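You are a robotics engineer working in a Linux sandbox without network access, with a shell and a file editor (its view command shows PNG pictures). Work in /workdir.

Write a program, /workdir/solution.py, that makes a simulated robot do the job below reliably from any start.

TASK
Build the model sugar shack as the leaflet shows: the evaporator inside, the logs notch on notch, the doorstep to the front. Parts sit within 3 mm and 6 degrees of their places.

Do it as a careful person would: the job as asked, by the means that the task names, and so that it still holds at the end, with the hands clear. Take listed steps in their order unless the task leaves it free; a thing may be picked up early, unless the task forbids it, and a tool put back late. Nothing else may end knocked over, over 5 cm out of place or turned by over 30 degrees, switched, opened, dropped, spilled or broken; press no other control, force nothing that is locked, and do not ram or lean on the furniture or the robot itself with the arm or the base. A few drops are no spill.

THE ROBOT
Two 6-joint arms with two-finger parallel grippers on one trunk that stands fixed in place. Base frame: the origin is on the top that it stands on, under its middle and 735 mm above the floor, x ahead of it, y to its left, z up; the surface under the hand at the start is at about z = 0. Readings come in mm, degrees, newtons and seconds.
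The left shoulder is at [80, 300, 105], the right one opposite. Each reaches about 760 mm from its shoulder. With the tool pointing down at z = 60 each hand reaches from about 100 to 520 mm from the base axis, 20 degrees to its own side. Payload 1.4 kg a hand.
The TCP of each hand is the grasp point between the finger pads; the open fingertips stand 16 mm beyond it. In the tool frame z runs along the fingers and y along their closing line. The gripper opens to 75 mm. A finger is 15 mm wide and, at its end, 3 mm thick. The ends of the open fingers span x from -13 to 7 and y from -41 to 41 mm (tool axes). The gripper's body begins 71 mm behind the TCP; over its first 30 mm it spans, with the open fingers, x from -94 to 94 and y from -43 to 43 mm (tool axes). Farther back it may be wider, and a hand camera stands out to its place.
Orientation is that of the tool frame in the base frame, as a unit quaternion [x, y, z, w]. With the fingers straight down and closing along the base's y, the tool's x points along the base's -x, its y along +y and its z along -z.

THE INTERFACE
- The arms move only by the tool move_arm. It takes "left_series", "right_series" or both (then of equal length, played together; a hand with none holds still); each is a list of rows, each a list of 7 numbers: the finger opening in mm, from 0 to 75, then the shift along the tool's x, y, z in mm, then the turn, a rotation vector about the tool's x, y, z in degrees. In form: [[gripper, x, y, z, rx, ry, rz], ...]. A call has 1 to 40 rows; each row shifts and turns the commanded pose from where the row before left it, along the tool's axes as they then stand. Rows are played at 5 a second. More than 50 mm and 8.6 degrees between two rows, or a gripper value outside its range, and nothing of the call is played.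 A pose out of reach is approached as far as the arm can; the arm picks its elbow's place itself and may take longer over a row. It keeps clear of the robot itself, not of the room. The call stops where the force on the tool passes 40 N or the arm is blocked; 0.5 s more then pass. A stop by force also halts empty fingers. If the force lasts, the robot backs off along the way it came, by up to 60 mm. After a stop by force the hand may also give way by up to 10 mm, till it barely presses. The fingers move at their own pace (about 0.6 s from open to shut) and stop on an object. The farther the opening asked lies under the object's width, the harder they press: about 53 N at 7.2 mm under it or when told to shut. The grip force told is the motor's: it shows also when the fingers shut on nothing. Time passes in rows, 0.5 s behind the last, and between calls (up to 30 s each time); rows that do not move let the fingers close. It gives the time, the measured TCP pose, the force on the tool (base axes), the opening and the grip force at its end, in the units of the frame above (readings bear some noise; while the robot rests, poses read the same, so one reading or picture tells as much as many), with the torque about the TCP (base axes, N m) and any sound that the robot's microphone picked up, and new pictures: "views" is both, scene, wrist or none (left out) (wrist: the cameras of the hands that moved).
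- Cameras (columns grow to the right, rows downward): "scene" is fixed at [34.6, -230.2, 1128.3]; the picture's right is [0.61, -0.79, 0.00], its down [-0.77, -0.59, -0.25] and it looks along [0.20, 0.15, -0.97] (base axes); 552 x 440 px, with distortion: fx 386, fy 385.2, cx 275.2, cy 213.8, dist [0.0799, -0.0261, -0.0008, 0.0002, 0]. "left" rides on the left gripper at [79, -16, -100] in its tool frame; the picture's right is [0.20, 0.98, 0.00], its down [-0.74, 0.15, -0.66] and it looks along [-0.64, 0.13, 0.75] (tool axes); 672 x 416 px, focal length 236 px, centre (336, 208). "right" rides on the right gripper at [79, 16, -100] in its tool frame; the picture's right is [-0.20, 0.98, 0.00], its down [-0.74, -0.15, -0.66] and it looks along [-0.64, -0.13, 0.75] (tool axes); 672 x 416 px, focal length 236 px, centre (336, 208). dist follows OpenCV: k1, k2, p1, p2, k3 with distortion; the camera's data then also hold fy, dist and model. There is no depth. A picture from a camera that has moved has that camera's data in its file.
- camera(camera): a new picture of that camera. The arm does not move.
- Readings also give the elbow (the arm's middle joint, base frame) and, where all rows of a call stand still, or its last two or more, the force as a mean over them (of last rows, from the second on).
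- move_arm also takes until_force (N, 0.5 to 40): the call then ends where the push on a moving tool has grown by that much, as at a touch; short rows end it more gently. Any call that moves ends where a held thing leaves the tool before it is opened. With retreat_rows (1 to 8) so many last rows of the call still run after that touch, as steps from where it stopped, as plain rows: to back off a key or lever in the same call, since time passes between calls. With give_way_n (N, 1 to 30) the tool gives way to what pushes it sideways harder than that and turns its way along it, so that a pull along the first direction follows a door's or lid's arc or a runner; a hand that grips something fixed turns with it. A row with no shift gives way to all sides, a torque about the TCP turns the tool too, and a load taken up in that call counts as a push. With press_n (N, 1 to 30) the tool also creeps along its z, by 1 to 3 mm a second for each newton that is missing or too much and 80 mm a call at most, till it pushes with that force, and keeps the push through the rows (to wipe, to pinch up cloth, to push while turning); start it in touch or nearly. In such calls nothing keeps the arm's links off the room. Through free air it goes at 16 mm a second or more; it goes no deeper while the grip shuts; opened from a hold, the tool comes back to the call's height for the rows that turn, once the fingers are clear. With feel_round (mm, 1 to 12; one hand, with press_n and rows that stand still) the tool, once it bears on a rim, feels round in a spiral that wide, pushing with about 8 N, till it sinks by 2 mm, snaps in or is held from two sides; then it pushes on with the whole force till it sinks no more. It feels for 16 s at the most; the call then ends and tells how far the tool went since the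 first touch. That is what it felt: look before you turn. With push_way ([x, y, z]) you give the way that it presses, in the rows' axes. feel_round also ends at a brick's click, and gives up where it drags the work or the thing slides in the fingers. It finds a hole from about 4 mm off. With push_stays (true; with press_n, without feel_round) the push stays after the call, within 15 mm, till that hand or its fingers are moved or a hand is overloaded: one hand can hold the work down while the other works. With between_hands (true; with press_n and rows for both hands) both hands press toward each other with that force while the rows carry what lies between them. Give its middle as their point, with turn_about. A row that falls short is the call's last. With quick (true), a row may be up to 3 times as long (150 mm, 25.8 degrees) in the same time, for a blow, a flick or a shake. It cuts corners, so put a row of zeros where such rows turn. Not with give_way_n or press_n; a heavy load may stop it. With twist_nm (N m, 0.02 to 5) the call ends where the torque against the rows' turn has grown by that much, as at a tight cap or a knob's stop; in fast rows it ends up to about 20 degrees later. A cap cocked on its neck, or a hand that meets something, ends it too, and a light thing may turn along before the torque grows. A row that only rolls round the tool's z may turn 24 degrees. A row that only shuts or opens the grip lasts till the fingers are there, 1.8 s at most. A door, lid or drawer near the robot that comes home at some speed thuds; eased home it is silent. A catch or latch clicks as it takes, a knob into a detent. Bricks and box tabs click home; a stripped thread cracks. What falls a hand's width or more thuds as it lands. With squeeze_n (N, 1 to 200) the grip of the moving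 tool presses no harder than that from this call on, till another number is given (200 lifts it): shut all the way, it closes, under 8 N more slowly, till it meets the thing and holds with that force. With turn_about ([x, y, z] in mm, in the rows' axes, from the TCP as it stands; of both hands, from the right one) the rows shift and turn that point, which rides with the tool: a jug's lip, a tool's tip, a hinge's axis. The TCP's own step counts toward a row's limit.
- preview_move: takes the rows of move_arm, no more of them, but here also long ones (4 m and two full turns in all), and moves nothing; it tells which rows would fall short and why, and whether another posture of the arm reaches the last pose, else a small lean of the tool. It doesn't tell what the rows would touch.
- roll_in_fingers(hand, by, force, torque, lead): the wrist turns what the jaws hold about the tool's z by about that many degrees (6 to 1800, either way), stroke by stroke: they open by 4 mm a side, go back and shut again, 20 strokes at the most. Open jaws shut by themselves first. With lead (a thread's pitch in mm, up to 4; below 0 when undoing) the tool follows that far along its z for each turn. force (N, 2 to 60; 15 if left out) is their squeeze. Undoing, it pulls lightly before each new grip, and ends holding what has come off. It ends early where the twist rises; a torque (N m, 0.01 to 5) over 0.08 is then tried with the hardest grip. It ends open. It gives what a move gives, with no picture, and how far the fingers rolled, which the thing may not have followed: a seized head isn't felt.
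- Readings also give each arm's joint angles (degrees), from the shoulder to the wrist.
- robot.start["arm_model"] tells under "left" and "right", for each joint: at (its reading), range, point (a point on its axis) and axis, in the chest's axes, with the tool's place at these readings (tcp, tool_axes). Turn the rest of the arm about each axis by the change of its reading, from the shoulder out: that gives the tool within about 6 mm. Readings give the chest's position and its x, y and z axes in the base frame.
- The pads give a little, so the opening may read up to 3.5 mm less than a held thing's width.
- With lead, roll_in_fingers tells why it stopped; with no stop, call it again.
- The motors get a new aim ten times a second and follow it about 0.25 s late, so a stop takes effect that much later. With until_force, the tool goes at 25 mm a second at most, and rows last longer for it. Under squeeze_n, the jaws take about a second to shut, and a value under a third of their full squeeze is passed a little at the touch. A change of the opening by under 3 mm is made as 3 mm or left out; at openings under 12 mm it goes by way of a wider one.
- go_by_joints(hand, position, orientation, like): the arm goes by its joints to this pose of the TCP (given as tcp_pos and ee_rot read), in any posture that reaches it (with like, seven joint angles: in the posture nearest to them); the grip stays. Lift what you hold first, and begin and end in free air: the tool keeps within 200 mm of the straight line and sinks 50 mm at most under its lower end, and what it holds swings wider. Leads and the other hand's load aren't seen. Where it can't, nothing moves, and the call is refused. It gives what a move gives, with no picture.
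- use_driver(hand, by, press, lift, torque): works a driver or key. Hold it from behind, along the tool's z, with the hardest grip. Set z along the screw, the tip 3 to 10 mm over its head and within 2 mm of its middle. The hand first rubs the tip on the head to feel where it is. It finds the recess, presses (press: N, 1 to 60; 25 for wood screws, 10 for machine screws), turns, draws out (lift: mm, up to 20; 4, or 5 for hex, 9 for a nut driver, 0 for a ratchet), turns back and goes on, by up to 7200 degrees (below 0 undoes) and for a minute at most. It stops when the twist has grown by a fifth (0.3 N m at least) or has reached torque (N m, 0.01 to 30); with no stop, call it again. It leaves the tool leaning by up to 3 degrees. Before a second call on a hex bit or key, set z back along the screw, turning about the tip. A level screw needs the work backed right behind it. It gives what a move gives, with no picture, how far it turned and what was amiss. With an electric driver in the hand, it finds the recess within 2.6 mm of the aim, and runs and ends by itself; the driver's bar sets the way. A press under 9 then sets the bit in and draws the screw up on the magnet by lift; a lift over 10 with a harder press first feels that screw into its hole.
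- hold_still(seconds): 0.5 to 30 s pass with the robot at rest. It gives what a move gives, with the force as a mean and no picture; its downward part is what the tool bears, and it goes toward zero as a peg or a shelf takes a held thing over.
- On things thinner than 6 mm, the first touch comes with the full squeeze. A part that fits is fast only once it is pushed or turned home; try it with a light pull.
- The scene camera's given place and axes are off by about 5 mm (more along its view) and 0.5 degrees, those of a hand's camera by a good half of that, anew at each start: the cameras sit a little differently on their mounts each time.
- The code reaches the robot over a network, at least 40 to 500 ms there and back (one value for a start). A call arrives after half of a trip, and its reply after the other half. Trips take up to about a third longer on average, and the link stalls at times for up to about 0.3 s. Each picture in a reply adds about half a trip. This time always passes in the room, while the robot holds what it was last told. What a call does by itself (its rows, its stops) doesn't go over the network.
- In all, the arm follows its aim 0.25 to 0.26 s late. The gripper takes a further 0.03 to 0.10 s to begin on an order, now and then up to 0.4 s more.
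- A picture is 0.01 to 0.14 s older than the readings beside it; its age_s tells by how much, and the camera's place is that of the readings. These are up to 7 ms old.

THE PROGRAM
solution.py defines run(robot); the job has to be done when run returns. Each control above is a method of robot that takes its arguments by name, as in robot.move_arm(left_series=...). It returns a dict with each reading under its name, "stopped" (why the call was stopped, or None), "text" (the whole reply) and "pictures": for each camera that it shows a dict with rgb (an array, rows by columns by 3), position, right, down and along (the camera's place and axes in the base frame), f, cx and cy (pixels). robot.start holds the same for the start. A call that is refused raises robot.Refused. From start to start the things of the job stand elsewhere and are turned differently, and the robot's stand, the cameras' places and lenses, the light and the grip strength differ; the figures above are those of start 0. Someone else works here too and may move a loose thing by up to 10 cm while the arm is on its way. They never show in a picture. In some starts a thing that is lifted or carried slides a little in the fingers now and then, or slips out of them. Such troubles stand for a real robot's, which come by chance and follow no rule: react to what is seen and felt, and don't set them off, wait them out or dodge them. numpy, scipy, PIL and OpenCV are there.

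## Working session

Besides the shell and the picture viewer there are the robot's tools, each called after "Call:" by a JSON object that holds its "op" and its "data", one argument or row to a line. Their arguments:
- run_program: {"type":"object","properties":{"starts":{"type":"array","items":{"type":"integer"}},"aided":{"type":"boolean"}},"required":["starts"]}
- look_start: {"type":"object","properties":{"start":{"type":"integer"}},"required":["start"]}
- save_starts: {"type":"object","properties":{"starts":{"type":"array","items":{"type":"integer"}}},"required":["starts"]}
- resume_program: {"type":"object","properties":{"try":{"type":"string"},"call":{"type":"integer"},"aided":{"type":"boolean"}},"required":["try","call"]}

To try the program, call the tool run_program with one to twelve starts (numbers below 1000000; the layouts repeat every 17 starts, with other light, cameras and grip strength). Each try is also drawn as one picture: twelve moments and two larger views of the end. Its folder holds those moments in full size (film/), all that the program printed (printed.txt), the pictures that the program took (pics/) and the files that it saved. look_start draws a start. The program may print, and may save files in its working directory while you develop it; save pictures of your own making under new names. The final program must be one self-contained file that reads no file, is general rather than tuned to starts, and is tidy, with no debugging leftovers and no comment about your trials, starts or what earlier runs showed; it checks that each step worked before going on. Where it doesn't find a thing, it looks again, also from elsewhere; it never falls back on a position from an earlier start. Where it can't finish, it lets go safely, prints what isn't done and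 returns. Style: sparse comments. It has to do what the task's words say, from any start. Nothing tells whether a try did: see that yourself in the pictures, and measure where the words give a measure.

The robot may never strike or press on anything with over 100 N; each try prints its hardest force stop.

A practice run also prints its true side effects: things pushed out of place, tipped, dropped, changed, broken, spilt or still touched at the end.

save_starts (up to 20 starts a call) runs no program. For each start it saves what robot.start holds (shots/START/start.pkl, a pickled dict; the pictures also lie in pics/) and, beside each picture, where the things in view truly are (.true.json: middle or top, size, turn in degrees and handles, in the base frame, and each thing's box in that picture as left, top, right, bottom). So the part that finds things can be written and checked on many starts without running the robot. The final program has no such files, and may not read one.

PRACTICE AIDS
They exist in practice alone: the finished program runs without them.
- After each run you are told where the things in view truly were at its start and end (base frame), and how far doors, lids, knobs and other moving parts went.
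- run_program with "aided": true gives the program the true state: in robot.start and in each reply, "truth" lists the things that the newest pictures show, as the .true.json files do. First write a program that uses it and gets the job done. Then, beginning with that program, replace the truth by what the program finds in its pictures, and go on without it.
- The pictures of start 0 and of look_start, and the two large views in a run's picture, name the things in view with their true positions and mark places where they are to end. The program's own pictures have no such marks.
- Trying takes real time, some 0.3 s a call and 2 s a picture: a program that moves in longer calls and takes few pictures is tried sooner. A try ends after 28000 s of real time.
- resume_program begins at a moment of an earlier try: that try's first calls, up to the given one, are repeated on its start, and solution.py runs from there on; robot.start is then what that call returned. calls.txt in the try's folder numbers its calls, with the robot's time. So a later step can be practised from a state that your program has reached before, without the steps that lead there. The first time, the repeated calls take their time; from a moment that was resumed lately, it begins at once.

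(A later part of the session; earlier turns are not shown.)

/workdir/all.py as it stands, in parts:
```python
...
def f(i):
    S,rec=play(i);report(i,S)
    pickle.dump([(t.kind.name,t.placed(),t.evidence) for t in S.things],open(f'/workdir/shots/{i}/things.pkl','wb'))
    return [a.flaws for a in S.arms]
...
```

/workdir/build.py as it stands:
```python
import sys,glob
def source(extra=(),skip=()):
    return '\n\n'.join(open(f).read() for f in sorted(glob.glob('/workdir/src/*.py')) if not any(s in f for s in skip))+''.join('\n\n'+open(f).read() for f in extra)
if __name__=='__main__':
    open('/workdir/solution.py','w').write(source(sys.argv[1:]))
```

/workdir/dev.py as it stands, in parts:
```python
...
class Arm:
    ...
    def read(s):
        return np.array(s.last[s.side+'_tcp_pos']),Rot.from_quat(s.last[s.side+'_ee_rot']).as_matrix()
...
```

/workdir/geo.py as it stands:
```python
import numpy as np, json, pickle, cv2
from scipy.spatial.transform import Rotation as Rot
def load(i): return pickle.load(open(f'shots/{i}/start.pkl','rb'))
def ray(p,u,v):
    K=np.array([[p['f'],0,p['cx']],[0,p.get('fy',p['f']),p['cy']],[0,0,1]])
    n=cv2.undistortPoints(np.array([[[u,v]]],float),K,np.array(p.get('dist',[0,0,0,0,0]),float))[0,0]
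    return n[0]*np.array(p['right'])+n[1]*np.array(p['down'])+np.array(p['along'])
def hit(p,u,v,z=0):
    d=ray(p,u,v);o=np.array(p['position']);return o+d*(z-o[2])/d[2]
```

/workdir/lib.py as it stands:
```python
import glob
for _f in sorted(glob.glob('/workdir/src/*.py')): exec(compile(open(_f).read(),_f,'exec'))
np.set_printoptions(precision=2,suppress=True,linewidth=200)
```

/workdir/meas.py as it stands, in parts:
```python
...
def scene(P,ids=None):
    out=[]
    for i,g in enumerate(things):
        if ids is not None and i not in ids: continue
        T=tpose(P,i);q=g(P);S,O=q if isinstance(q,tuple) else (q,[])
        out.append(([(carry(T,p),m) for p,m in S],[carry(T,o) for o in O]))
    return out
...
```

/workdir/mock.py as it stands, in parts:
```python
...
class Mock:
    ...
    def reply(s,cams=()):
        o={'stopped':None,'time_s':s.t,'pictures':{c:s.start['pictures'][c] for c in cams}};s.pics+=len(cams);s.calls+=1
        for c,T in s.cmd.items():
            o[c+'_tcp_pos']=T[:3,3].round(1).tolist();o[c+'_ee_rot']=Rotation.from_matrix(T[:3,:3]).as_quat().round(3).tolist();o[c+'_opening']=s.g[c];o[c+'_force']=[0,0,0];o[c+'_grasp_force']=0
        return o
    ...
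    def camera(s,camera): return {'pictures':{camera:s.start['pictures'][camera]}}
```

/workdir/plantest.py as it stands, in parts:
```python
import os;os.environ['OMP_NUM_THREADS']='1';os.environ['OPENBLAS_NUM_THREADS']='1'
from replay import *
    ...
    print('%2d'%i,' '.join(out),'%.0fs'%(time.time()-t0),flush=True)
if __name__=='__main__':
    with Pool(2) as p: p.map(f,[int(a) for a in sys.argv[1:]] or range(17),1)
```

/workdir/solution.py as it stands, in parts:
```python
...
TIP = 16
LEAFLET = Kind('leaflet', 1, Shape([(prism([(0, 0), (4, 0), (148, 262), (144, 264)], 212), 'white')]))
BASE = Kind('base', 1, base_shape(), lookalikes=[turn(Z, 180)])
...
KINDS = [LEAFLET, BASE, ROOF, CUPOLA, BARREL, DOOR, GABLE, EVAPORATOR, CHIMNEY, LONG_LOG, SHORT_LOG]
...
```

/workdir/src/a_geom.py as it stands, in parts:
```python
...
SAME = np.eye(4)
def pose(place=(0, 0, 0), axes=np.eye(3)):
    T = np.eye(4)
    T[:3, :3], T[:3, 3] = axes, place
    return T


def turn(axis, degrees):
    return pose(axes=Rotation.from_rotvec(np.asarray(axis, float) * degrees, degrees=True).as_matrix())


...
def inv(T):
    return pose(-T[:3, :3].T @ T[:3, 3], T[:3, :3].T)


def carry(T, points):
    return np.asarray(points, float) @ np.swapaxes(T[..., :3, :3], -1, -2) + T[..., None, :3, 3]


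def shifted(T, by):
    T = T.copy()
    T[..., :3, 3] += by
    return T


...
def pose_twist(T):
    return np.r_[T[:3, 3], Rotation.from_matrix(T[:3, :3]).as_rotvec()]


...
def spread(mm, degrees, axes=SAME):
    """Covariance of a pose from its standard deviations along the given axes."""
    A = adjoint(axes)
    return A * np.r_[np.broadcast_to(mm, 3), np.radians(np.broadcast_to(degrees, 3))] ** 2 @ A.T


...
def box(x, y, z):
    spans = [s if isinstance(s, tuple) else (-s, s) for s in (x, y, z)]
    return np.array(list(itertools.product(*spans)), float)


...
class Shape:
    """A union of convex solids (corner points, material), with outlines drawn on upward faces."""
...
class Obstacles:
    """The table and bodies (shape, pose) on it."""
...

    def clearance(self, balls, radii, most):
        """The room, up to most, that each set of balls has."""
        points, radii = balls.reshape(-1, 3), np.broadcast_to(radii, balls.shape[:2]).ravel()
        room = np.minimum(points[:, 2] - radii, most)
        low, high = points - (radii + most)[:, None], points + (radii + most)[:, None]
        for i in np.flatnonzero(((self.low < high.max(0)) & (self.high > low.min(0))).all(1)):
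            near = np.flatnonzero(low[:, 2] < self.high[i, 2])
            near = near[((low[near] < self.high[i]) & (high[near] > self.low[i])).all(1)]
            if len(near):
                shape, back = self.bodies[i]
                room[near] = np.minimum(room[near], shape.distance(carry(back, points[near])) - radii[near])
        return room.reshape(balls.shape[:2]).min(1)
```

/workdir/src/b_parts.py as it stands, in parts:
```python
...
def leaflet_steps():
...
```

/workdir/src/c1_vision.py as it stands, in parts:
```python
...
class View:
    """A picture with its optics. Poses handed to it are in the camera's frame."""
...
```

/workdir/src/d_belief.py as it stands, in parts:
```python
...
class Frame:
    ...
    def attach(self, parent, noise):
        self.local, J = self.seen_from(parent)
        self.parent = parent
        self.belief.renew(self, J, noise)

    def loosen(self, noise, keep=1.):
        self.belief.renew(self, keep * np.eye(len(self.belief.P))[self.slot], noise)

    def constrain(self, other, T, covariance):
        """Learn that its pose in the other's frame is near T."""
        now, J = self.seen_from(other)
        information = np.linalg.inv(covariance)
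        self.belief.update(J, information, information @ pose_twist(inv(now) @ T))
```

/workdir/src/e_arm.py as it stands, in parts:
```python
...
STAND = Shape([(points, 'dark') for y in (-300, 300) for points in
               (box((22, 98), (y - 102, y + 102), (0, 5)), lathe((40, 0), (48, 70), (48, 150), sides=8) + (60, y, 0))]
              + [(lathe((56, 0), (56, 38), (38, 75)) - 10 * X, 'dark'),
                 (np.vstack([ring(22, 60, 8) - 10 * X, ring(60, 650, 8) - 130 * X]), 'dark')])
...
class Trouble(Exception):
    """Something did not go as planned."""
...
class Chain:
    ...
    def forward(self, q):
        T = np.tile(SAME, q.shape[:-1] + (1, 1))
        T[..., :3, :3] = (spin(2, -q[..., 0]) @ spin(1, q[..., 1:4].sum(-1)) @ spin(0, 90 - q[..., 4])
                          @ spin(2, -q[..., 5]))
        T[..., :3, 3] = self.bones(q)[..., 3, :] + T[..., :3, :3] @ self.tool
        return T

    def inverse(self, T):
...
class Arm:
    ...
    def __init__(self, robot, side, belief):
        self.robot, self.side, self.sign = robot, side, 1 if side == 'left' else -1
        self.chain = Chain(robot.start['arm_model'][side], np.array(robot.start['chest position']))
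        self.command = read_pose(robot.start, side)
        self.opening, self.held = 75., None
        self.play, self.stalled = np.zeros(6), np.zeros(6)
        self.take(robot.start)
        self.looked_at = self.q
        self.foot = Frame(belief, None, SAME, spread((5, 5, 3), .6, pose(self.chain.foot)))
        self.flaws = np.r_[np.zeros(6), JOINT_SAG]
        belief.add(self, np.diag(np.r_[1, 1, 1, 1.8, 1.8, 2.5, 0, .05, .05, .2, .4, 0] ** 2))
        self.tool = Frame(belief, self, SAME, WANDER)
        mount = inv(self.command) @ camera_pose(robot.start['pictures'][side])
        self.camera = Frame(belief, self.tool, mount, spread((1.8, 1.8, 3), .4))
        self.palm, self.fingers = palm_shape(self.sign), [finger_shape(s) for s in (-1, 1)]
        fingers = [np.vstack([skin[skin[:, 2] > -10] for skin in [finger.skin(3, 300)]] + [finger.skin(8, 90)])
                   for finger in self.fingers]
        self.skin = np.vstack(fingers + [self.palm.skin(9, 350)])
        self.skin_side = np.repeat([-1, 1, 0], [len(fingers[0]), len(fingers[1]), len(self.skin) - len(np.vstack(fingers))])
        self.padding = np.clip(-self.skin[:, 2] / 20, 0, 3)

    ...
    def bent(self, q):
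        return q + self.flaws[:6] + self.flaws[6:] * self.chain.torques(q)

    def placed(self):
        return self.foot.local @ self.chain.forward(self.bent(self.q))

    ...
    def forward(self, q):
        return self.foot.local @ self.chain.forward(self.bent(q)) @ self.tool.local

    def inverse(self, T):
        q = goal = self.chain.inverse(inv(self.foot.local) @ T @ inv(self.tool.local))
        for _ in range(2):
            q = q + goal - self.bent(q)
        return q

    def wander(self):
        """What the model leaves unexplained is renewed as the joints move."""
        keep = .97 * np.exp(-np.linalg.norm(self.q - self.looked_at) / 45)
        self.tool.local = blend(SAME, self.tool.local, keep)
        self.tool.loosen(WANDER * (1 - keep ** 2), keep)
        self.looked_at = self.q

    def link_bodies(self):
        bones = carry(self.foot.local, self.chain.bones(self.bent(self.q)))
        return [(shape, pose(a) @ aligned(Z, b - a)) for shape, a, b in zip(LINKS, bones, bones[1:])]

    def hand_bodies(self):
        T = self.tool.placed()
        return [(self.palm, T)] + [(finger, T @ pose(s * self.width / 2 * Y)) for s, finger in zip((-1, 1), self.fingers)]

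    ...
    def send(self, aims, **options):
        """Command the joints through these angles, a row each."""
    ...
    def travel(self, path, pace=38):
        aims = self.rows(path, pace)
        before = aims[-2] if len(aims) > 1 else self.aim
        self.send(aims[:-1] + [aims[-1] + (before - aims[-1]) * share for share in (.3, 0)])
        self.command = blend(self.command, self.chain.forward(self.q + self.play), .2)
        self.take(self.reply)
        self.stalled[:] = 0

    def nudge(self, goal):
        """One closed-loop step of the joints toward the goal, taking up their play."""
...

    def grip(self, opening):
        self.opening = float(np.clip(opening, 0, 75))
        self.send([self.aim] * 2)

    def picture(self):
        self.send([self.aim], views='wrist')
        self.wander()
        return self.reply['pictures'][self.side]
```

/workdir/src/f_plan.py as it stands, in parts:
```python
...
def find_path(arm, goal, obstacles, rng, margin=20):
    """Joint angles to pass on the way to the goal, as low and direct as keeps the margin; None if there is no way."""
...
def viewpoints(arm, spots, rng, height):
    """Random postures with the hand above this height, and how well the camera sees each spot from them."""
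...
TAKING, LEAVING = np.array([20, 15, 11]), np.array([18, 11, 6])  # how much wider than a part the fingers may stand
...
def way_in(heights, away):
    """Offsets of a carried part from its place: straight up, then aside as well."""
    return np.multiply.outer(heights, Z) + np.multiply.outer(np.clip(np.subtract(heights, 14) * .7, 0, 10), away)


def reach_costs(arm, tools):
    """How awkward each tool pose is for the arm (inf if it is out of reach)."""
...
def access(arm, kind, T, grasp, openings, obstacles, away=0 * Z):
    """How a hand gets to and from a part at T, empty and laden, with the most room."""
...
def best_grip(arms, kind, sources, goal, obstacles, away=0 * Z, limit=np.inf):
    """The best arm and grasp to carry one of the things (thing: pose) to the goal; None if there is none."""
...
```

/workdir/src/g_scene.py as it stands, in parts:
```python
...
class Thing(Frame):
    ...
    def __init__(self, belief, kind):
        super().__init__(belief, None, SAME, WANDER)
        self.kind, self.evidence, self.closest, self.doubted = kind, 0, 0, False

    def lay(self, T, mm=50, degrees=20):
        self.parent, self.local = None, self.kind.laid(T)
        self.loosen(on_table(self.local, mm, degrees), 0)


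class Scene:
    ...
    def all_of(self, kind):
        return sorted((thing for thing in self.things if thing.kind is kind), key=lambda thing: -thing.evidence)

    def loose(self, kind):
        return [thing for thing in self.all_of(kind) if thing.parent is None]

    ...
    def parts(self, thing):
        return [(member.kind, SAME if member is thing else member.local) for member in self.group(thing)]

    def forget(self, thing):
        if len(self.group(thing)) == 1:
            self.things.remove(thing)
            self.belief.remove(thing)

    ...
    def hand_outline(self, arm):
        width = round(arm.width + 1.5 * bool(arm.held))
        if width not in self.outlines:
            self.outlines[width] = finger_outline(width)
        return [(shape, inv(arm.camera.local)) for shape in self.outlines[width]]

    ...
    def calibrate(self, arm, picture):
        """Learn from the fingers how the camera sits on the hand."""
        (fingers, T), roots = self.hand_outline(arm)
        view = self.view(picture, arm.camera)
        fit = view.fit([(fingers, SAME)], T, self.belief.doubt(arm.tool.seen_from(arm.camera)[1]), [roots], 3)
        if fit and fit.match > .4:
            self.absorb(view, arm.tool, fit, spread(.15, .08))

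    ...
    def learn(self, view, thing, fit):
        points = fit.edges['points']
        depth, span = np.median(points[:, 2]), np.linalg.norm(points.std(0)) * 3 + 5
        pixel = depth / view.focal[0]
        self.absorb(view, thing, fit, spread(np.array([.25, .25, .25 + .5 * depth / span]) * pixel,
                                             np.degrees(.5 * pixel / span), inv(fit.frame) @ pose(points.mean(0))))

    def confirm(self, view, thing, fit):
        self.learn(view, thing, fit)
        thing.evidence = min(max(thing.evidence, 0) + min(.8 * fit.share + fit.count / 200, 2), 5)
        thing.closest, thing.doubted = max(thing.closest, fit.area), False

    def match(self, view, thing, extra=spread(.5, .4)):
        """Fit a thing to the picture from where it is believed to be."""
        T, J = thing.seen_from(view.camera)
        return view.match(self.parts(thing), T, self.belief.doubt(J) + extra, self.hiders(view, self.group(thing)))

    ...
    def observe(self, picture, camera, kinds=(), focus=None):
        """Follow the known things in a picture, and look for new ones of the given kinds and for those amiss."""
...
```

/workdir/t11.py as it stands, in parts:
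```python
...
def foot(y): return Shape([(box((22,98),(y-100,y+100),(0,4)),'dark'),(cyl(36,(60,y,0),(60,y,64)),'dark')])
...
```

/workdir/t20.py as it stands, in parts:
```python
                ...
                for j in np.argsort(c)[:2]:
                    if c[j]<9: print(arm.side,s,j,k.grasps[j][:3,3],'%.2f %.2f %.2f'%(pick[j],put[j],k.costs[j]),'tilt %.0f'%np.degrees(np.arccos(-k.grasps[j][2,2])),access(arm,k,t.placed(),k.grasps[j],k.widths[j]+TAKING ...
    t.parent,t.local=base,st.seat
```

```bash
cd /workdir && cat > src/h_job.py <<'E'
# ---------------------------------------------------------------- the job

SPOTS = np.array([(x, y, 15) for x in range(0, 701, 30) for y in range(-690, 691, 30)
                  if 60 < np.hypot(x - 60, abs(y) - 300) < 660], float)
UNSEEN = Shape([(np.vstack([box((530, 900), 700, (0, 1)), box((680, 900), 700, (280, 281))]), 'any'),
                (box((-300, 900), 900, (0, 150)), 'any')])


class Builder:
    def __init__(self, robot):
        self.robot, self.scene, self.steps = robot, Scene(robot), leaflet_steps()
        self.arms, self.rng = self.scene.arms, self.scene.rng
        self.hints = [np.array([300, 0, 0])]

    @property
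    def base(self):
        return self.scene.all_of(BASE)[0]

    def other(self, arm):
        return self.arms[self.arms[0] is arm]

    def obstacles(self, arm, but=None):
        """What the arm has to keep clear of while the other one is parked."""
        other = self.other(arm)
        return Obstacles([(STAND, SAME)] + self.scene.bodies([but]) + other.link_bodies(other.parking))

    def move(self, arm, goal, unseen=()):
        other = self.other(arm)
        bodies = [(STAND, SAME), *unseen] + self.scene.bodies([arm.held]) + other.link_bodies() + other.hand_bodies()
        path = find_path(arm, goal, Obstacles(bodies), self.rng)
        if path is None:
            raise Trouble(f'the {arm.side} arm finds no free way')
        arm.travel(path)

    def park(self, arm, unseen=()):
        if abs(arm.q - arm.parking).max() > 4:
            self.move(arm, arm.parking, unseen)

    def go(self, arm, goal, opening=None, unseen=()):
        self.park(self.other(arm), unseen)
        arm.opening = min(arm.opening, opening or 75)
        self.move(arm, goal, unseen)
        if opening and opening > arm.opening:
            arm.grip(opening)

    def look(self, arm, kinds=(), focus=None):
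        view = self.scene.observe(arm.picture(), arm.camera, kinds, focus)
        if arm.held:
            self.scene.follow_held(view, arm)
        return view

    def begin(self):
        pictures = self.robot.start['pictures']
        for arm in self.arms:
            self.scene.calibrate(arm, pictures[arm.side])
        self.scene.observe(pictures['scene'], self.scene.overhead, [LEAFLET])
        for arm in self.arms:
            self.scene.observe(pictures[arm.side], arm.camera, KINDS)
            arm.travel([arm.q - (0, 20, 0, 0, 0, 0)])

    def search(self, kinds, arms):
        """Look over the table from above, and again from other places, till these kinds are complete."""
        unseen = [(UNSEEN, SAME)]
        for attempt in range(4):
            need = np.ones(len(SPOTS))
            for arm in arms:
                postures, sights = viewpoints(arm, SPOTS, self.rng, 180)
                clear = arm.clearance(postures, Obstacles([(STAND, SAME)] + unseen + self.scene.bodies()), 75) > 20
                for _ in range(12):
                    missing = set(kinds) & set(self.scene.missing())
                    if not missing and arm.pictures >= 4:
                        break
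                    hints = self.hints + [thing.placed()[:3, 3] for kind in missing for thing in self.scene.loose(kind)
                                          if thing.evidence < 2 or thing.doubted]
                    near = np.exp(-(np.linalg.norm(SPOTS[:, None] - hints, axis=2).min(1) / 110) ** 2)
                    gains = clear * (np.minimum(sights, need) @ ((SPOTS[:, 1] * arm.sign > -100) + 8 * near))
                    best = (gains / (250 + np.linalg.norm(postures - arm.q, axis=1))).argmax()
                    if gains[best] < 22 and arm.pictures >= 4:
                        break
                    clear[best] = False
                    try:
                        self.go(arm, postures[best], 75, unseen)
                    except Trouble:
                        continue
                    self.look(arm, missing)
                    need = np.maximum(need - sights[best], 0)
            if not set(kinds) & set(self.scene.missing()):
                break
            self.scene.upset |= set(kinds) if attempt else set()
        self.scene.drop_surplus()

    def free_spots(self, thing, count):
        """Upright poses for a thing on bare table between the arms."""
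        others = Obstacles([(STAND, SAME)] + self.scene.bodies([thing]))
        for _ in range(count * 10):
            T = pose((self.rng.uniform(120, 480), self.rng.uniform(-330, 330), 0)) @ turn(Z, self.rng.uniform(0, 360))
            T = T @ thing.kind.rests[0]
            if others.clearance(carry(T, thing.kind.skin)[None] + 1e3 * 0, 0, 22, table=False)[0] > 21:
                count -= 1
                yield T
            if not count:
                break

    def plan(self, step):
        """A grip that brings a part to its place, or else to a spot on the table from where one does."""
        kind, base = step.kind, self.base.placed()
        things = [step.thing] if step.thing else [thing for thing in self.scene.loose(kind) if not thing.doubted]
        sources, goal, away = {thing: thing.placed() for thing in things}, base @ step.seat, base[:3, :3] @ step.away
        best = best_grip(self.arms, kind, sources, goal, self.obstacles, away)
        if best:
            best.spot = None
            if best.cost < 2.2:
                return best
        thing = best.thing if best else things[self.rng.integers(len(things))]
        limit = best.cost - 1 if best else 12
        for spot in self.free_spots(thing, 60):
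            first = best_grip(self.arms, kind, {thing: sources[thing]}, spot, self.obstacles, limit=limit)
            second = first and best_grip(self.arms, kind, {thing: spot}, goal, self.obstacles, away, limit - .5 * first.cost)
            if second and second.cost + .5 * first.cost < limit:
                best, limit = first, second.cost + .5 * first.cost - .2
                best.spot = spot
        if best is None:
            raise Trouble(f'no hand can bring the {kind.name} to its place')
        return best

    def take(self, grip, away):
        arm, thing, kind = grip.arm, grip.thing, grip.thing.kind

        def tool(height):
            return shifted(thing.placed() @ grip.grasp, height * way.way)

        for attempt in range(4):
            way = access(arm, kind, thing.placed(), grip.grasp, grip.width + TAKING, self.obstacles(arm, thing), away)
            if not way.room or attempt == 3:
                raise Trouble(f'the {kind.name} does not lie as planned')
            if attempt and arm.miss(tool(way.rise)) < 15:
                break
            self.go(arm, arm.inverse(tool(way.rise)), way.opening)
            view = self.look(arm, focus=thing)
            if thing.seen_in is not view:
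                thing.doubted = True
                raise Trouble(f'the {kind.name} is not where it was')
        if abs(arm.opening - way.opening) > 2:
            arm.grip(way.opening)
        arm.settle(tool(way.rise), 2.5, 3)
        arm.follow(tool, way.rise, 2)
        arm.settle(tool(0), 1.3, 4)
        arm.grip(grip.width - 10)
        if not -4.5 < arm.width - grip.width < 2:
            arm.grip(way.opening)
            arm.follow(tool, 0, way.rise)
            thing.doubted = True
            raise Trouble(f'the fingers missed the {kind.name}')
        self.scene.hold(arm, thing, grip)
        start = arm.tool.placed()
        arm.follow(lambda height: shifted(start, way_in(height, away)), 0, way.lift)
        self.look(arm)

    def put(self, arm, frame, seat, depth, away=0 * Z):
        """Lower the held part into a seat on a frame (None for the table) and let it go."""
        thing, kind = arm.held, arm.held.kind

        def place(S):
            return (frame.placed() if frame else SAME) @ seat @ S

        def tool(height):
            return shifted(place(S), way_in(height, away)) @ inv(thing.local)

        for attempt in range(4):
            grasp, obstacles = inv(thing.local), self.obstacles(arm, thing)
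            costs = reach_costs(arm, place(kind.symmetries) @ grasp)
            ways = [(access(arm, kind, place(S), grasp, arm.held_width + LEAVING, obstacles, away), S, cost)
                    for S, cost in zip(kind.symmetries, costs) if cost < np.inf]
            way, S, _ = min(ways, key=lambda way: way[0].cost + way[2], default=(None, None, None))
            if not way or not way.room or attempt == 3:
                raise Trouble(f'the {kind.name} cannot be put down as it is held')
            if attempt and arm.miss(tool(way.lift)) < 15:
                break
            self.go(arm, arm.inverse(tool(way.lift)))
            self.look(arm)
        arm.settle(tool(way.lift), 2, 3)
        gate = depth + 3
        arm.follow(tool, way.lift, gate + 3)
        for attempt in range(4):
            if frame:
                self.look(arm)
                arm.settle(tool(gate + 1.5), .8, 2, thing)
                arm.settle(tool(gate), .45, 6, thing)
            if self.lower(arm, tool, gate) or not frame:
                break
            arm.follow(tool, depth, gate + 3)
        else:
            arm.follow(tool, gate + 3, way.lift)
            raise Trouble(f'the {kind.name} does not go into its place')
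        arm.relax()
        arm.grip(way.opening)
        self.scene.release(arm, frame, seat @ S)
        start = arm.tool.placed()
        arm.follow(lambda height: shifted(start, height * way.way), 0, way.rise)
        return self.look(arm)

    def lower(self, arm, tool, gate):
        """Let the held part down in short steps; False if it is held up on the way."""
        def height():
            return (arm.tool.placed() - tool(0))[2, 3]

        for goal in np.r_[np.arange(gate - 2, .5, -2), 0, -.7]:
            arm.nudge(arm.inverse(tool(goal)))
            if height() > goal + 2.5:
                arm.nudge(arm.inverse(tool(goal)))
                if height() > goal + 2.5:
                    break
        return height() < 2

    def build(self, step):
        arm = next((arm for arm in self.arms if arm.held), None)
        away, spot = self.base.placed()[:3, :3] @ step.away, None
        if arm is None:
            grip = self.plan(step)
            arm, spot = grip.arm, grip.spot
            self.take(grip, away * (grip.thing.parent is not None))
            step.thing = grip.thing
        if spot is None:
            view = self.put(arm, self.base, step.seat, step.depth, away)
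            return self.scene.check_seat(view, step.thing)
        self.put(arm, None, spot, 0)
        return False

    def run(self):
        self.begin()
        self.search(KINDS, self.arms[::-1])
        for step in self.steps:
            for attempt in range(4):
                try:
                    if self.build(step):
                        break
                except Trouble as trouble:
                    print(trouble)
            else:
                return
        for arm in self.arms:
            self.park(arm)


def run(robot):
    Builder(robot).run()
E
python3 - <<'E'
s=open('src/h_job.py').read()
s=s.replace("carry(T, thing.kind.skin)[None] + 1e3 * 0, 0, 22, table=False)","carry(T, thing.kind.skin)[None], 0, 22, table=False)")
open('src/h_job.py','w').write(s)
s=open('src/a_geom.py').read()
s=s.replace("def clearance(self, balls, radii, most):","def clearance(self, balls, radii, most, table=True):").replace("room = np.minimum(points[:, 2] - radii, most)","room = np.minimum(points[:, 2] - radii if table else np.inf + radii, most)")
open('src/a_geom.py','w').write(s)
s=open('src/e_arm.py').read()
s=s.replace("self.opening, self.held = 75., None\n","self.opening, self.held, self.held_width, self.pictures = 75., None, 0, 0\n        self.parking = np.array([-70. * self.sign, -12, 62, 62, 90, 0])\n")
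s=s.replace("""    def link_bodies(self):
        bones = carry(self.foot.local, self.chain.bones(self.bent(self.q)))""","""    def link_bodies(self, q=None):
        bones = carry(self.foot.local, self.chain.bones(self.bent(self.q if q is None else q)))""")
s=s.replace("""    def grip(self, opening):""","""    def miss(self, T, thing=None):
        \"\"\"How far the fingertips, or the corners of the held thing, are from where tool pose T would put them.\"\"\"
        points = carry(thing.local, thing.kind.shape.corners) if thing else box(7, self.width / 2, (0, TIP))
        off = carry(self.tool.placed(), points) - carry(T, points)
        return np.linalg.norm(off * ((1, 1, .4) if thing else 1), axis=1).max()

    def settle(self, T, tolerance, tries, thing=None):
        for _ in range(tries):
            if self.miss(T, thing) > tolerance:
                self.nudge(self.inverse(T))

    def follow(self, tool, start, end):
        \"\"\"Move along the poses tool(height), in steps that are the shorter the lower it is.\"\"\"
        count = int(np.ceil(abs(np.log((end + 12) / (start + 12))) / .3))
        for height in np.geomspace(start + 12, end + 12, count + 1)[1:] - 12:
            self.nudge(self.inverse(tool(height)))

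    def relax(self):
        self.send([self.q])

    def grip(self, opening):""")
s=s.replace("""        self.wander()
        return self.reply""","""        self.wander()
        self.pictures += 1
        return self.reply""")
open('src/e_arm.py','w').write(s)
s=open('src/g_scene.py').read()
s=s.replace("self.kind, self.evidence, self.closest, self.doubted = kind, 0, 0, False","self.kind, self.evidence, self.closest, self.doubted, self.seen_in = kind, 0, 0, False, None")
s=s.replace("thing.closest, thing.doubted = max(thing.closest, fit.area), False","thing.closest, thing.doubted, thing.seen_in = max(thing.closest, fit.area), False, view")
s=s.replace("round(arm.width + 1.5 * bool(arm.held))","round(arm.held_width if arm.held else arm.width)")
s+='''
    def drop_surplus(self):
        for kind in set(KINDS) - set(self.missing()):
            for thing in self.all_of(kind)[kind.count:]:
                if thing.evidence < 2:
                    self.forget(thing)

    def hold(self, arm, thing, grip):
        """The pads have closed on a thing, which has come to lie flat between them."""
        axes, upright = inv(grip.grasp), grip.grasp
        thing.attach(arm.tool, spread((.25, 3, .25), (3, .3, 3), upright))
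        thing.constrain(arm.tool, axes, spread((50, .25, 50), (.4, 90, .4), upright))
        arm.held, arm.held_width, thing.first_look = thing, grip.width, None

    def follow_held(self, view, arm):
        thing = arm.held
        fit = self.match(view, thing, spread((3, .3, 3), (.4, 4, .4), inv(thing.local)))
        if fit is None or fit.match < .6:
            return
        if thing.first_look is None:
            self.learn(view, thing, fit)
            thing.first_look = fit.frame

    def release(self, arm, frame, seat):
        thing, arm.held = arm.held, None
        if frame:
            thing.parent, thing.local = frame, seat
            thing.loosen(spread(.5, .5), 0)
        else:
            thing.lay(thing.placed(), 2, 3)

    def check_seat(self, view, thing):
        fit = self.match(view, thing, spread(2, 3, pose(thing.kind.middle)))
        return True
'''
open('src/g_scene.py','w').write(s)
E
cat > x_dev.py <<'E'
_run=run
def run(robot):
    import sys;sys.path.insert(0,'/workdir')
    exec(open('/workdir/spy.py').read(),globals())
    spy_run(robot)
E
cat > spy.py <<'E'
import pickle,time,traceback,os,copy
np.set_printoptions(precision=2,suppress=True,linewidth=220)
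LOG=open('trace.txt','w');B=None
def say(*a): print(*a,file=LOG,flush=True)
def now(): return max(a.reply['time_s'] for a in B.arms)
def tw(T): v=pose_twist(T);return np.r_[v[:3],np.degrees(v[3:])]
def wrap(cls,name,before=None,after=None):
    f=getattr(cls,name)
    def g(s,*a,**k):
        c=before(s,*a,**k) if before else None
        r=f(s,*a,**k)
        if after: after(c,r,s,*a,**k)
        return r
    setattr(cls,name,g)
def world_err(A,T): return np.r_[A[:3,3]-T[:3,3],np.degrees(Rotation.from_matrix(A[:3,:3]@T[:3,:3].T).as_rotvec())]
wrap(Arm,'nudge',lambda s,g:(s.q,s.aim),lambda c,r,s,g:say('   nudge z%.1f'%s.forward(g)[2,3],'err',world_err(s.tool.placed(),s.forward(g)),'dq',s.q-g,'lag',s.aim-s.q))
wrap(Arm,'travel',None,lambda c,r,s,p,*a:say('  travel',s.side,'t%.0f'%now(),len(p),'to',s.tool.placed()[:3,3].round(),'q',s.q.round(),'err',world_err(s.tool.placed(),s.forward(p[-1]))[:3]))
wrap(Arm,'grip',None,lambda c,r,s,o:say('  grip',o,'->',s.width,s.reply[s.side+'_grasp_force']))
_m=View.match
def m(s,parts,T,prior,hiders):
    f=_m(s,parts,T,prior,hiders)
    if f: f.kind=parts[0][0];f.thing=None;f.start=T;s.__dict__.setdefault('fits',[]).append(f)
    return f
View.match=m
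def learned(c,r,s,view,thing,fit): fit.thing=thing
wrap(Scene,'learn',None,learned)
def save_view(view,tag):
    s=1.5;im=cv2.resize(view.rgb[:,:,::-1].astype(np.uint8),None,fx=s,fy=s,interpolation=cv2.INTER_CUBIC)
    for f in view.__dict__.get('fits',[]):
        if f.thing or getattr(f,'show',0):
            for p,m in zip(f.edges['pixels'],f.matched): cv2.circle(im,tuple(np.int32(((p+.5)*s-.5)*16)),12,((255,255,0) if f.thing else (0,255,255)) if m else (255,0,255),-1,cv2.LINE_AA,4)
    os.makedirs('ov',exist_ok=True);cv2.imwrite('ov/%s.jpg'%tag,im[::-1,::-1],[1,90])
N=[0]
def looked(c,view,s,arm,*a,**k):
    N[0]+=1;save_view(view,'%03d'%N[0])
    say('  look #%d'%N[0],arm.side,'call',CALLS[0],'shift',world_err(arm.tool.placed(),c[0]),' '.join('%s%.2f'%(f.kind.name[:3],f.match) for f in view.__dict__.get('fits',[]) if f.thing),'+',[t.kind.name for t in s.scene.things if t not in c[1]],'-',[t.kind.name for t in c[1] if t not in s.scene.things],'?',[t.kind.name for t in s.scene.things if t.doubted])
    for t in s.scene.all_of(BASE):
        if t in c[2] and t.seen_in is view: say('       base shift rel tool',world_err(c[0]@inv(arm.tool.placed())@t.placed(),c[2][t]))
wrap(Builder,'look',lambda s,arm,*a,**k:(arm.tool.placed(),list(s.scene.things),{t:t.placed() for t in s.scene.things}),looked)
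def held(c,r,s,view,arm):
    L=view.__dict__.get('fits',[])[c[0]:]
    for f in L: f.show=1;say('       held fit m%.2f n%d'%(f.match,f.count),'tool-axes shift',world_err(arm.camera.local@f.frame,arm.camera.local@f.start),'belief shift',world_err(arm.held.local,c[1]) if arm.held else None)
wrap(Scene,'follow_held',lambda s,view,arm:(len(view.__dict__.get('fits',[])),arm.held.local),held)
def checked(c,r,s,view,thing,*a):
    for f in view.__dict__.get('fits',[])[c:]: f.show=1;say('  CHECK',r,'m%.2f n%d share %.1f'%(f.match,f.count,f.share),tw(inv(f.start)@f.frame))
    save_view(view,'%03d'%N[0])
wrap(Scene,'check_seat',lambda s,view,*a:len(view.__dict__.get('fits',[])),checked)
def planned(c,g,s,step):
    T=g.thing.placed()@g.grasp;say(' PLAN',step.kind.name,g.arm.side,'cost %.1f'%g.cost,'at',g.thing.placed()[:3,3].round(),'grasp',g.grasp[:3,3].round(),'w',g.width,'tilt %.0f'%np.degrees(np.arccos(-T[2,2].clip(-1,1))),'spot',None if g.spot is None else g.spot[:3,3].round(),'cpu %.1f'%(time.process_time()-c))
wrap(Builder,'plan',lambda s,step:time.process_time(),planned)
wrap(Builder,'build',lambda s,step:say('STEP',s.steps.index(step),step.kind.name,'t%.0f'%now(),'call',CALLS[0]))
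wrap(Builder,'put',lambda s,*a,**k:say(' PUT call',CALLS[0]))
wrap(Builder,'lower',None,lambda c,r,s,arm,tool,gate:say('  LOWER',r,'err',world_err(arm.tool.placed(),tool(0))))
wrap(Builder,'search',lambda s,kinds,*a:say(' SEARCH',[k.name for k in kinds]),lambda c,r,s,*a:say(' searched; missing',[k.name for k in s.scene.missing()],'t%.0f'%now(),[(t.kind.name[:3],*t.placed()[:2,3].round().astype(int).tolist()) for t in s.scene.things]))
_ti=Trouble.__init__
def ti(s,*a): say(' TROUBLE',*a,'call',CALLS[0]);_ti(s,*a)
Trouble.__init__=ti
CALLS=[0]
class Count:
    def __init__(s,r): s.r=r;s.start=r.start;s.Refused=r.Refused
    def __getattr__(s,n):
        def f(**k):
            CALLS[0]+=1;return getattr(s.r,n)(**k)
        return f
def spy_run(robot):
    global B
    if type(robot).__name__!='Mock':
        from dev import Log
        robot=Log(robot)
    B=Builder(Count(robot));cfg={};exec(open('/workdir/cfg.py').read(),cfg)
    if cfg.get('STEPS'): B.steps=B.steps[:cfg['STEPS']]
    try: B.run()
    except Exception: say(traceback.format_exc());print(traceback.format_exc()[-600:])
    say('END t%.0f'%now(),'calls',CALLS[0],'pics',N[0],'cpu %.0f'%time.process_time())
    print('t%.0f'%now(),'calls',CALLS[0],'pics',N[0])
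E
echo "STEPS=4" > cfg.py; python3 build.py x_dev.py
```

```text
(no output)
```

```bash
cd /workdir && cat > mocktest.py <<'E'
import os,sys;os.environ['OMP_NUM_THREADS']='1';os.environ['OPENBLAS_NUM_THREADS']='1'
import mock,lib,pickle,numpy as np,cv2
from multiprocessing import Pool
def f(i):
    g={};exec(compile(open('/workdir/solution.py').read(),'/workdir/solution.py','exec'),g)
    R=mock.Mock(i);L=pickle.load(open(f'/workdir/shots/{i}/things.pkl','rb'));os.makedirs(f'/tmp/mock{i}',exist_ok=True);os.chdir(f'/tmp/mock{i}')
    Scene=g['Scene'];rgb=np.zeros((8,8,3))
    def observe(s,picture,camera,kinds=(),focus=None):
        if not s.things:
            for k in g['KINDS']:
                for n,T,e in sorted([l for l in L if l[0]==k.name],key=lambda l:-l[2])[:k.count] or [(0,lib.pose((560,-110,0))@lib.turn(lib.Z,-90),0)]:
                    t=g['Thing'](s.belief,k);t.lay(T,1,1);t.evidence=5;s.things.append(t)
        v=g['Fit'](rgb=rgb,camera=camera)
        for t in s.things: t.seen_in=v
        return v
    Scene.observe=observe;Scene.calibrate=lambda *a:None;Scene.follow_held=lambda *a:None;Scene.check_seat=lambda *a:True;Scene.match=lambda *a:None
    take=g['Builder'].take;grip=g['Arm'].grip;W=[0]
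    def t(s,gr,*a): W[0]=gr.width-1;return take(s,gr,*a)
    def gr(s,o): grip(s,o);s.width=max(s.width,W[0])
    g['Builder'].take=t;g['Arm'].grip=gr
    exec(open('/workdir/spy.py').read().replace("exec(open('/workdir/cfg.py').read(),cfg)","0"),g);g['spy_run'](R);os.chdir('/workdir')
    T=open(f'/tmp/mock{i}/trace.txt').read().split('\n')
    print(i,[l for l in T if 'TROUBLE' in l or 'END' in l],[l.split()[1] for l in T if 'PLAN' in l and 'spot None' not in l],'max plan cpu',max(float(l.split()[-1]) for l in T if 'PLAN' in l),flush=True)
if __name__=='__main__':
    with Pool(2) as p: p.map(f,[int(a) for a in sys.argv[1:]] or range(17),1)
E
time python3 mocktest.py 0 1; grep -v nudge /tmp/mock1/trace.txt | tail -32
```

```text
the left arm finds no free way
the left arm finds no free way
the left arm finds no free way
the left arm finds no free way
the left arm finds no free way
t458 calls 488 pics 58
1 [' TROUBLE the left arm finds no free way call 341', ' TROUBLE the left arm finds no free way call 488', ' TROUBLE the left arm finds no free way call 488', ' TROUBLE the left arm finds no free way call 488', ' TROUBLE the left arm finds no free way call 488', 'END t458 calls 488 pics 58 cpu 13'] [] max plan cpu 1.7
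the left arm finds no free way
the left arm finds no free way
the left arm finds no free way
the left arm finds no free way
t414 calls 436 pics 53
0 [' TROUBLE the left arm finds no free way call 436', ' TROUBLE the left arm finds no free way call 436', ' TROUBLE the left arm finds no free way call 436', ' TROUBLE the left arm finds no free way call 436', 'END t414 calls 436 pics 53 cpu 15'] [] max plan cpu 2.1
STEP 9 long log t411 call 433
 PLAN long log left cost 0.7 at [205. 255.   9.] grasp [-20.   0.  14.] w 18 tilt 10 spot None cpu 0.5
  travel left t414 3 to [218. 241.  69.] q [ 23. -23. 134.  59.  86. -26.] err [0.13 0.74 2.42]
  grip 38 -> 38.0 0
  look #54 left call 436 shift [ 0.  0.  0. -0.  0.  0.]  + [] - [] ? []
       base shift rel tool [-0. -0. -0.  0. -0. -0.]
  grip 8 -> 17 0
  look #55 left call 454 shift [ 0.  0. -0.  0. -0.  0.]  + [] - [] ? []
       base shift rel tool [-0. -0.  0. -0.  0. -0.]
 PUT call 454
  travel left t431 3 to [369. 104. 102.] q [ 34.  21.  83.  69.  83. -48.] err [-0.53 -0.44  2.91]
  look #56 left call 456 shift [ 0.05  0.01 -0.    0.   -0.    0.  ]  + [] - [] ? []
       base shift rel tool [-0.05 -0.01  0.   -0.    0.   -0.  ]
  look #57 left call 463 shift [ 0.  0. -0. -0. -0.  0.]  + [] - [] ? []
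       base shift rel tool [-0. -0.  0.  0.  0. -0.]
  LOWER True err [-4.52  6.29 -8.05  1.11  1.79  0.99]
  grip 36 -> 36.0 0
  look #58 left call 488 shift [ 0.  0. -0.  0. -0.  0.]  + [] - [] ? []
       base shift rel tool [-0. -0.  0. -0.  0. -0.]
STEP 10 short log t458 call 488
 PLAN short log left cost 0.3 at [429. 574.   9.] grasp [ 2.  0. 14.] w 18 tilt 10 spot None cpu 0.1
 TROUBLE the left arm finds no free way call 488
STEP 10 short log t458 call 488
 PLAN short log left cost 0.3 at [429. 574.   9.] grasp [ 2.  0. 14.] w 18 tilt 10 spot None cpu 0.1
 TROUBLE the left arm finds no free way call 488
STEP 10 short log t458 call 488
 PLAN short log left cost 0.3 at [429. 574.   9.] grasp [ 2.  0. 14.] w 18 tilt 10 spot None cpu 0.1
 TROUBLE the left arm finds no free way call 488
STEP 10 short log t458 call 488
 PLAN short log left cost 0.3 at [429. 574.   9.] grasp [ 2.  0. 14.] w 18 tilt 10 spot None cpu 0.1
 TROUBLE the left arm finds no free way call 488
END t458 calls 488 pics 58 cpu 13
real	0m17.338s
user	0m28.537s
sys	0m1.394s
```

Call:
{"op": "run_program", "data": {
  "starts": [0,8]
}}

```text
start 0: the program ran to its end; ended at 301 s after 217 calls; force stops 0; side effects: none; picture: runs/010_start0/film.png
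truly, at the start (base frame, mm): model base middle [340.0, 75.0, 15.0], turned -1.0 degrees; short log middle [295.0, 372.0, 9.0], turned -8.0 degrees; short log middle [504.0, 378.0, 9.0], turned 0.0 degrees; long log middle [177.0, 240.0, 9.0], turned -96.0 degrees; long log middle [304.0, 263.0, 9.0], turned 99.0 degrees; short log middle [327.0, 424.0, 9.0], turned 5.0 degrees; short log middle [468.0, 413.0, 9.0], turned 1.0 degrees; long log middle [353.0, 251.0, 9.0], turned -91.0 degrees; long log middle [419.0, 262.0, 9.0], turned -85.0 degrees; short log middle [268.0, 489.0, 9.0], turned 1.0 degrees; short log middle [511.0, 493.0, 9.0], turned 8.0 degrees; long log middle [461.0, 248.0, 9.0], turned -90.0 degrees; long log middle [503.0, 225.0, 9.0], turned -90.0 degrees; gable middle [489.0, -298.0, 24.0], turned -165.0 degrees; gable middle [484.0, -405.0, 24.0], turned 77.0 degrees; red roof middle [410.0, -110.0, 33.0], turned -5.0 degrees
truly, at the end (base frame, mm): model base middle [340.0, 75.0, 15.0], turned -1.0 degrees; short log middle [295.0, 372.0, 9.0], turned -8.0 degrees; short log middle [504.0, 378.0, 9.0], turned 0.0 degrees; long log middle [177.0, 240.0, 9.0], turned -96.0 degrees; long log middle [304.0, 263.0, 9.0], turned 99.0 degrees; short log middle [290.0, 76.0, 31.0], turned -91.0 degrees; short log middle [398.0, 74.0, 31.0], turned -91.0 degrees; long log middle [353.0, 251.0, 9.0], turned -91.0 degrees; long log middle [419.0, 262.0, 9.0], turned -85.0 degrees; short log middle [268.0, 489.0, 9.0], turned 1.0 degrees; short log middle [511.0, 493.0, 9.0], turned 8.0 degrees; long log middle [461.0, 248.0, 9.0], turned -90.0 degrees; long log middle [503.0, 225.0, 9.0], turned -90.0 degrees; gable middle [489.0, -298.0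, 24.0], turned -165.0 degrees; gable middle [484.0, -405.0, 24.0], turned 77.0 degrees; red roof middle [410.0, -110.0, 33.0], turned -5.0 degrees
the short log does not lie as planned
the short log does not lie as planned
t301 calls 217 pics 38

start 8: the program ran to its end; ended at 54 s after 22 calls; force stops 0; side effects: none; picture: runs/010_start8/film.png
truly, at the start (base frame, mm): model base middle [260.0, 20.0, 15.0], turned 107.0 degrees; short log middle [328.0, 364.0, 9.0], turned 179.0 degrees; short log middle [458.0, 375.0, 9.0], turned 6.0 degrees; long log middle [197.0, 246.0, 9.0], turned -125.0 degrees; long log middle [275.0, 248.0, 9.0], turned -93.0 degrees; short log middle [265.0, 412.0, 9.0], turned -1.0 degrees; short log middle [450.0, 429.0, 9.0], turned -1.0 degrees; long log middle [378.0, 256.0, 9.0], turned -90.0 degrees; long log middle [424.0, 246.0, 9.0], turned -92.0 degrees; short log middle [308.0, 482.0, 9.0], turned 35.0 degrees; short log middle [430.0, 492.0, 9.0], turned 1.0 degrees; long log middle [472.0, 241.0, 9.0], turned -91.0 degrees; long log middle [518.0, 238.0, 9.0], turned -93.0 degrees; gable middle [576.0, -327.0, 24.0], turned 166.0 degrees; gable middle [376.0, -417.0, 24.0], turned -39.0 degrees; red roof middle [460.0, -197.0, 33.0], turned -98.0 degrees
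truly, at the end (base frame, mm): model base middle [260.0, 20.0, 15.0], turned 107.0 degrees; short log middle [328.0, 364.0, 9.0], turned 179.0 degrees; short log middle [458.0, 375.0, 9.0], turned 6.0 degrees; long log middle [197.0, 246.0, 9.0], turned -125.0 degrees; long log middle [275.0, 248.0, 9.0], turned -93.0 degrees; short log middle [265.0, 412.0, 9.0], turned -1.0 degrees; short log middle [450.0, 429.0, 9.0], turned -1.0 degrees; long log middle [378.0, 256.0, 9.0], turned -90.0 degrees; long log middle [424.0, 246.0, 9.0], turned -92.0 degrees; short log middle [308.0, 482.0, 9.0], turned 35.0 degrees; short log middle [430.0, 492.0, 9.0], turned 1.0 degrees; long log middle [472.0, 241.0, 9.0], turned -91.0 degrees; long log middle [518.0, 238.0, 9.0], turned -93.0 degrees; gable middle [576.0, -327.0, 24.0], turned 166.0 degrees; gable middle [376.0, -417.0, 24.0], turned -39.0 degrees; red roof middle [460.0, -197.0, 33.0], turned -98.0 degrees
the left arm finds no free way
the left arm finds no free way
the left arm finds no free way
the left arm finds no free way
t54 calls 22 pics 9
```

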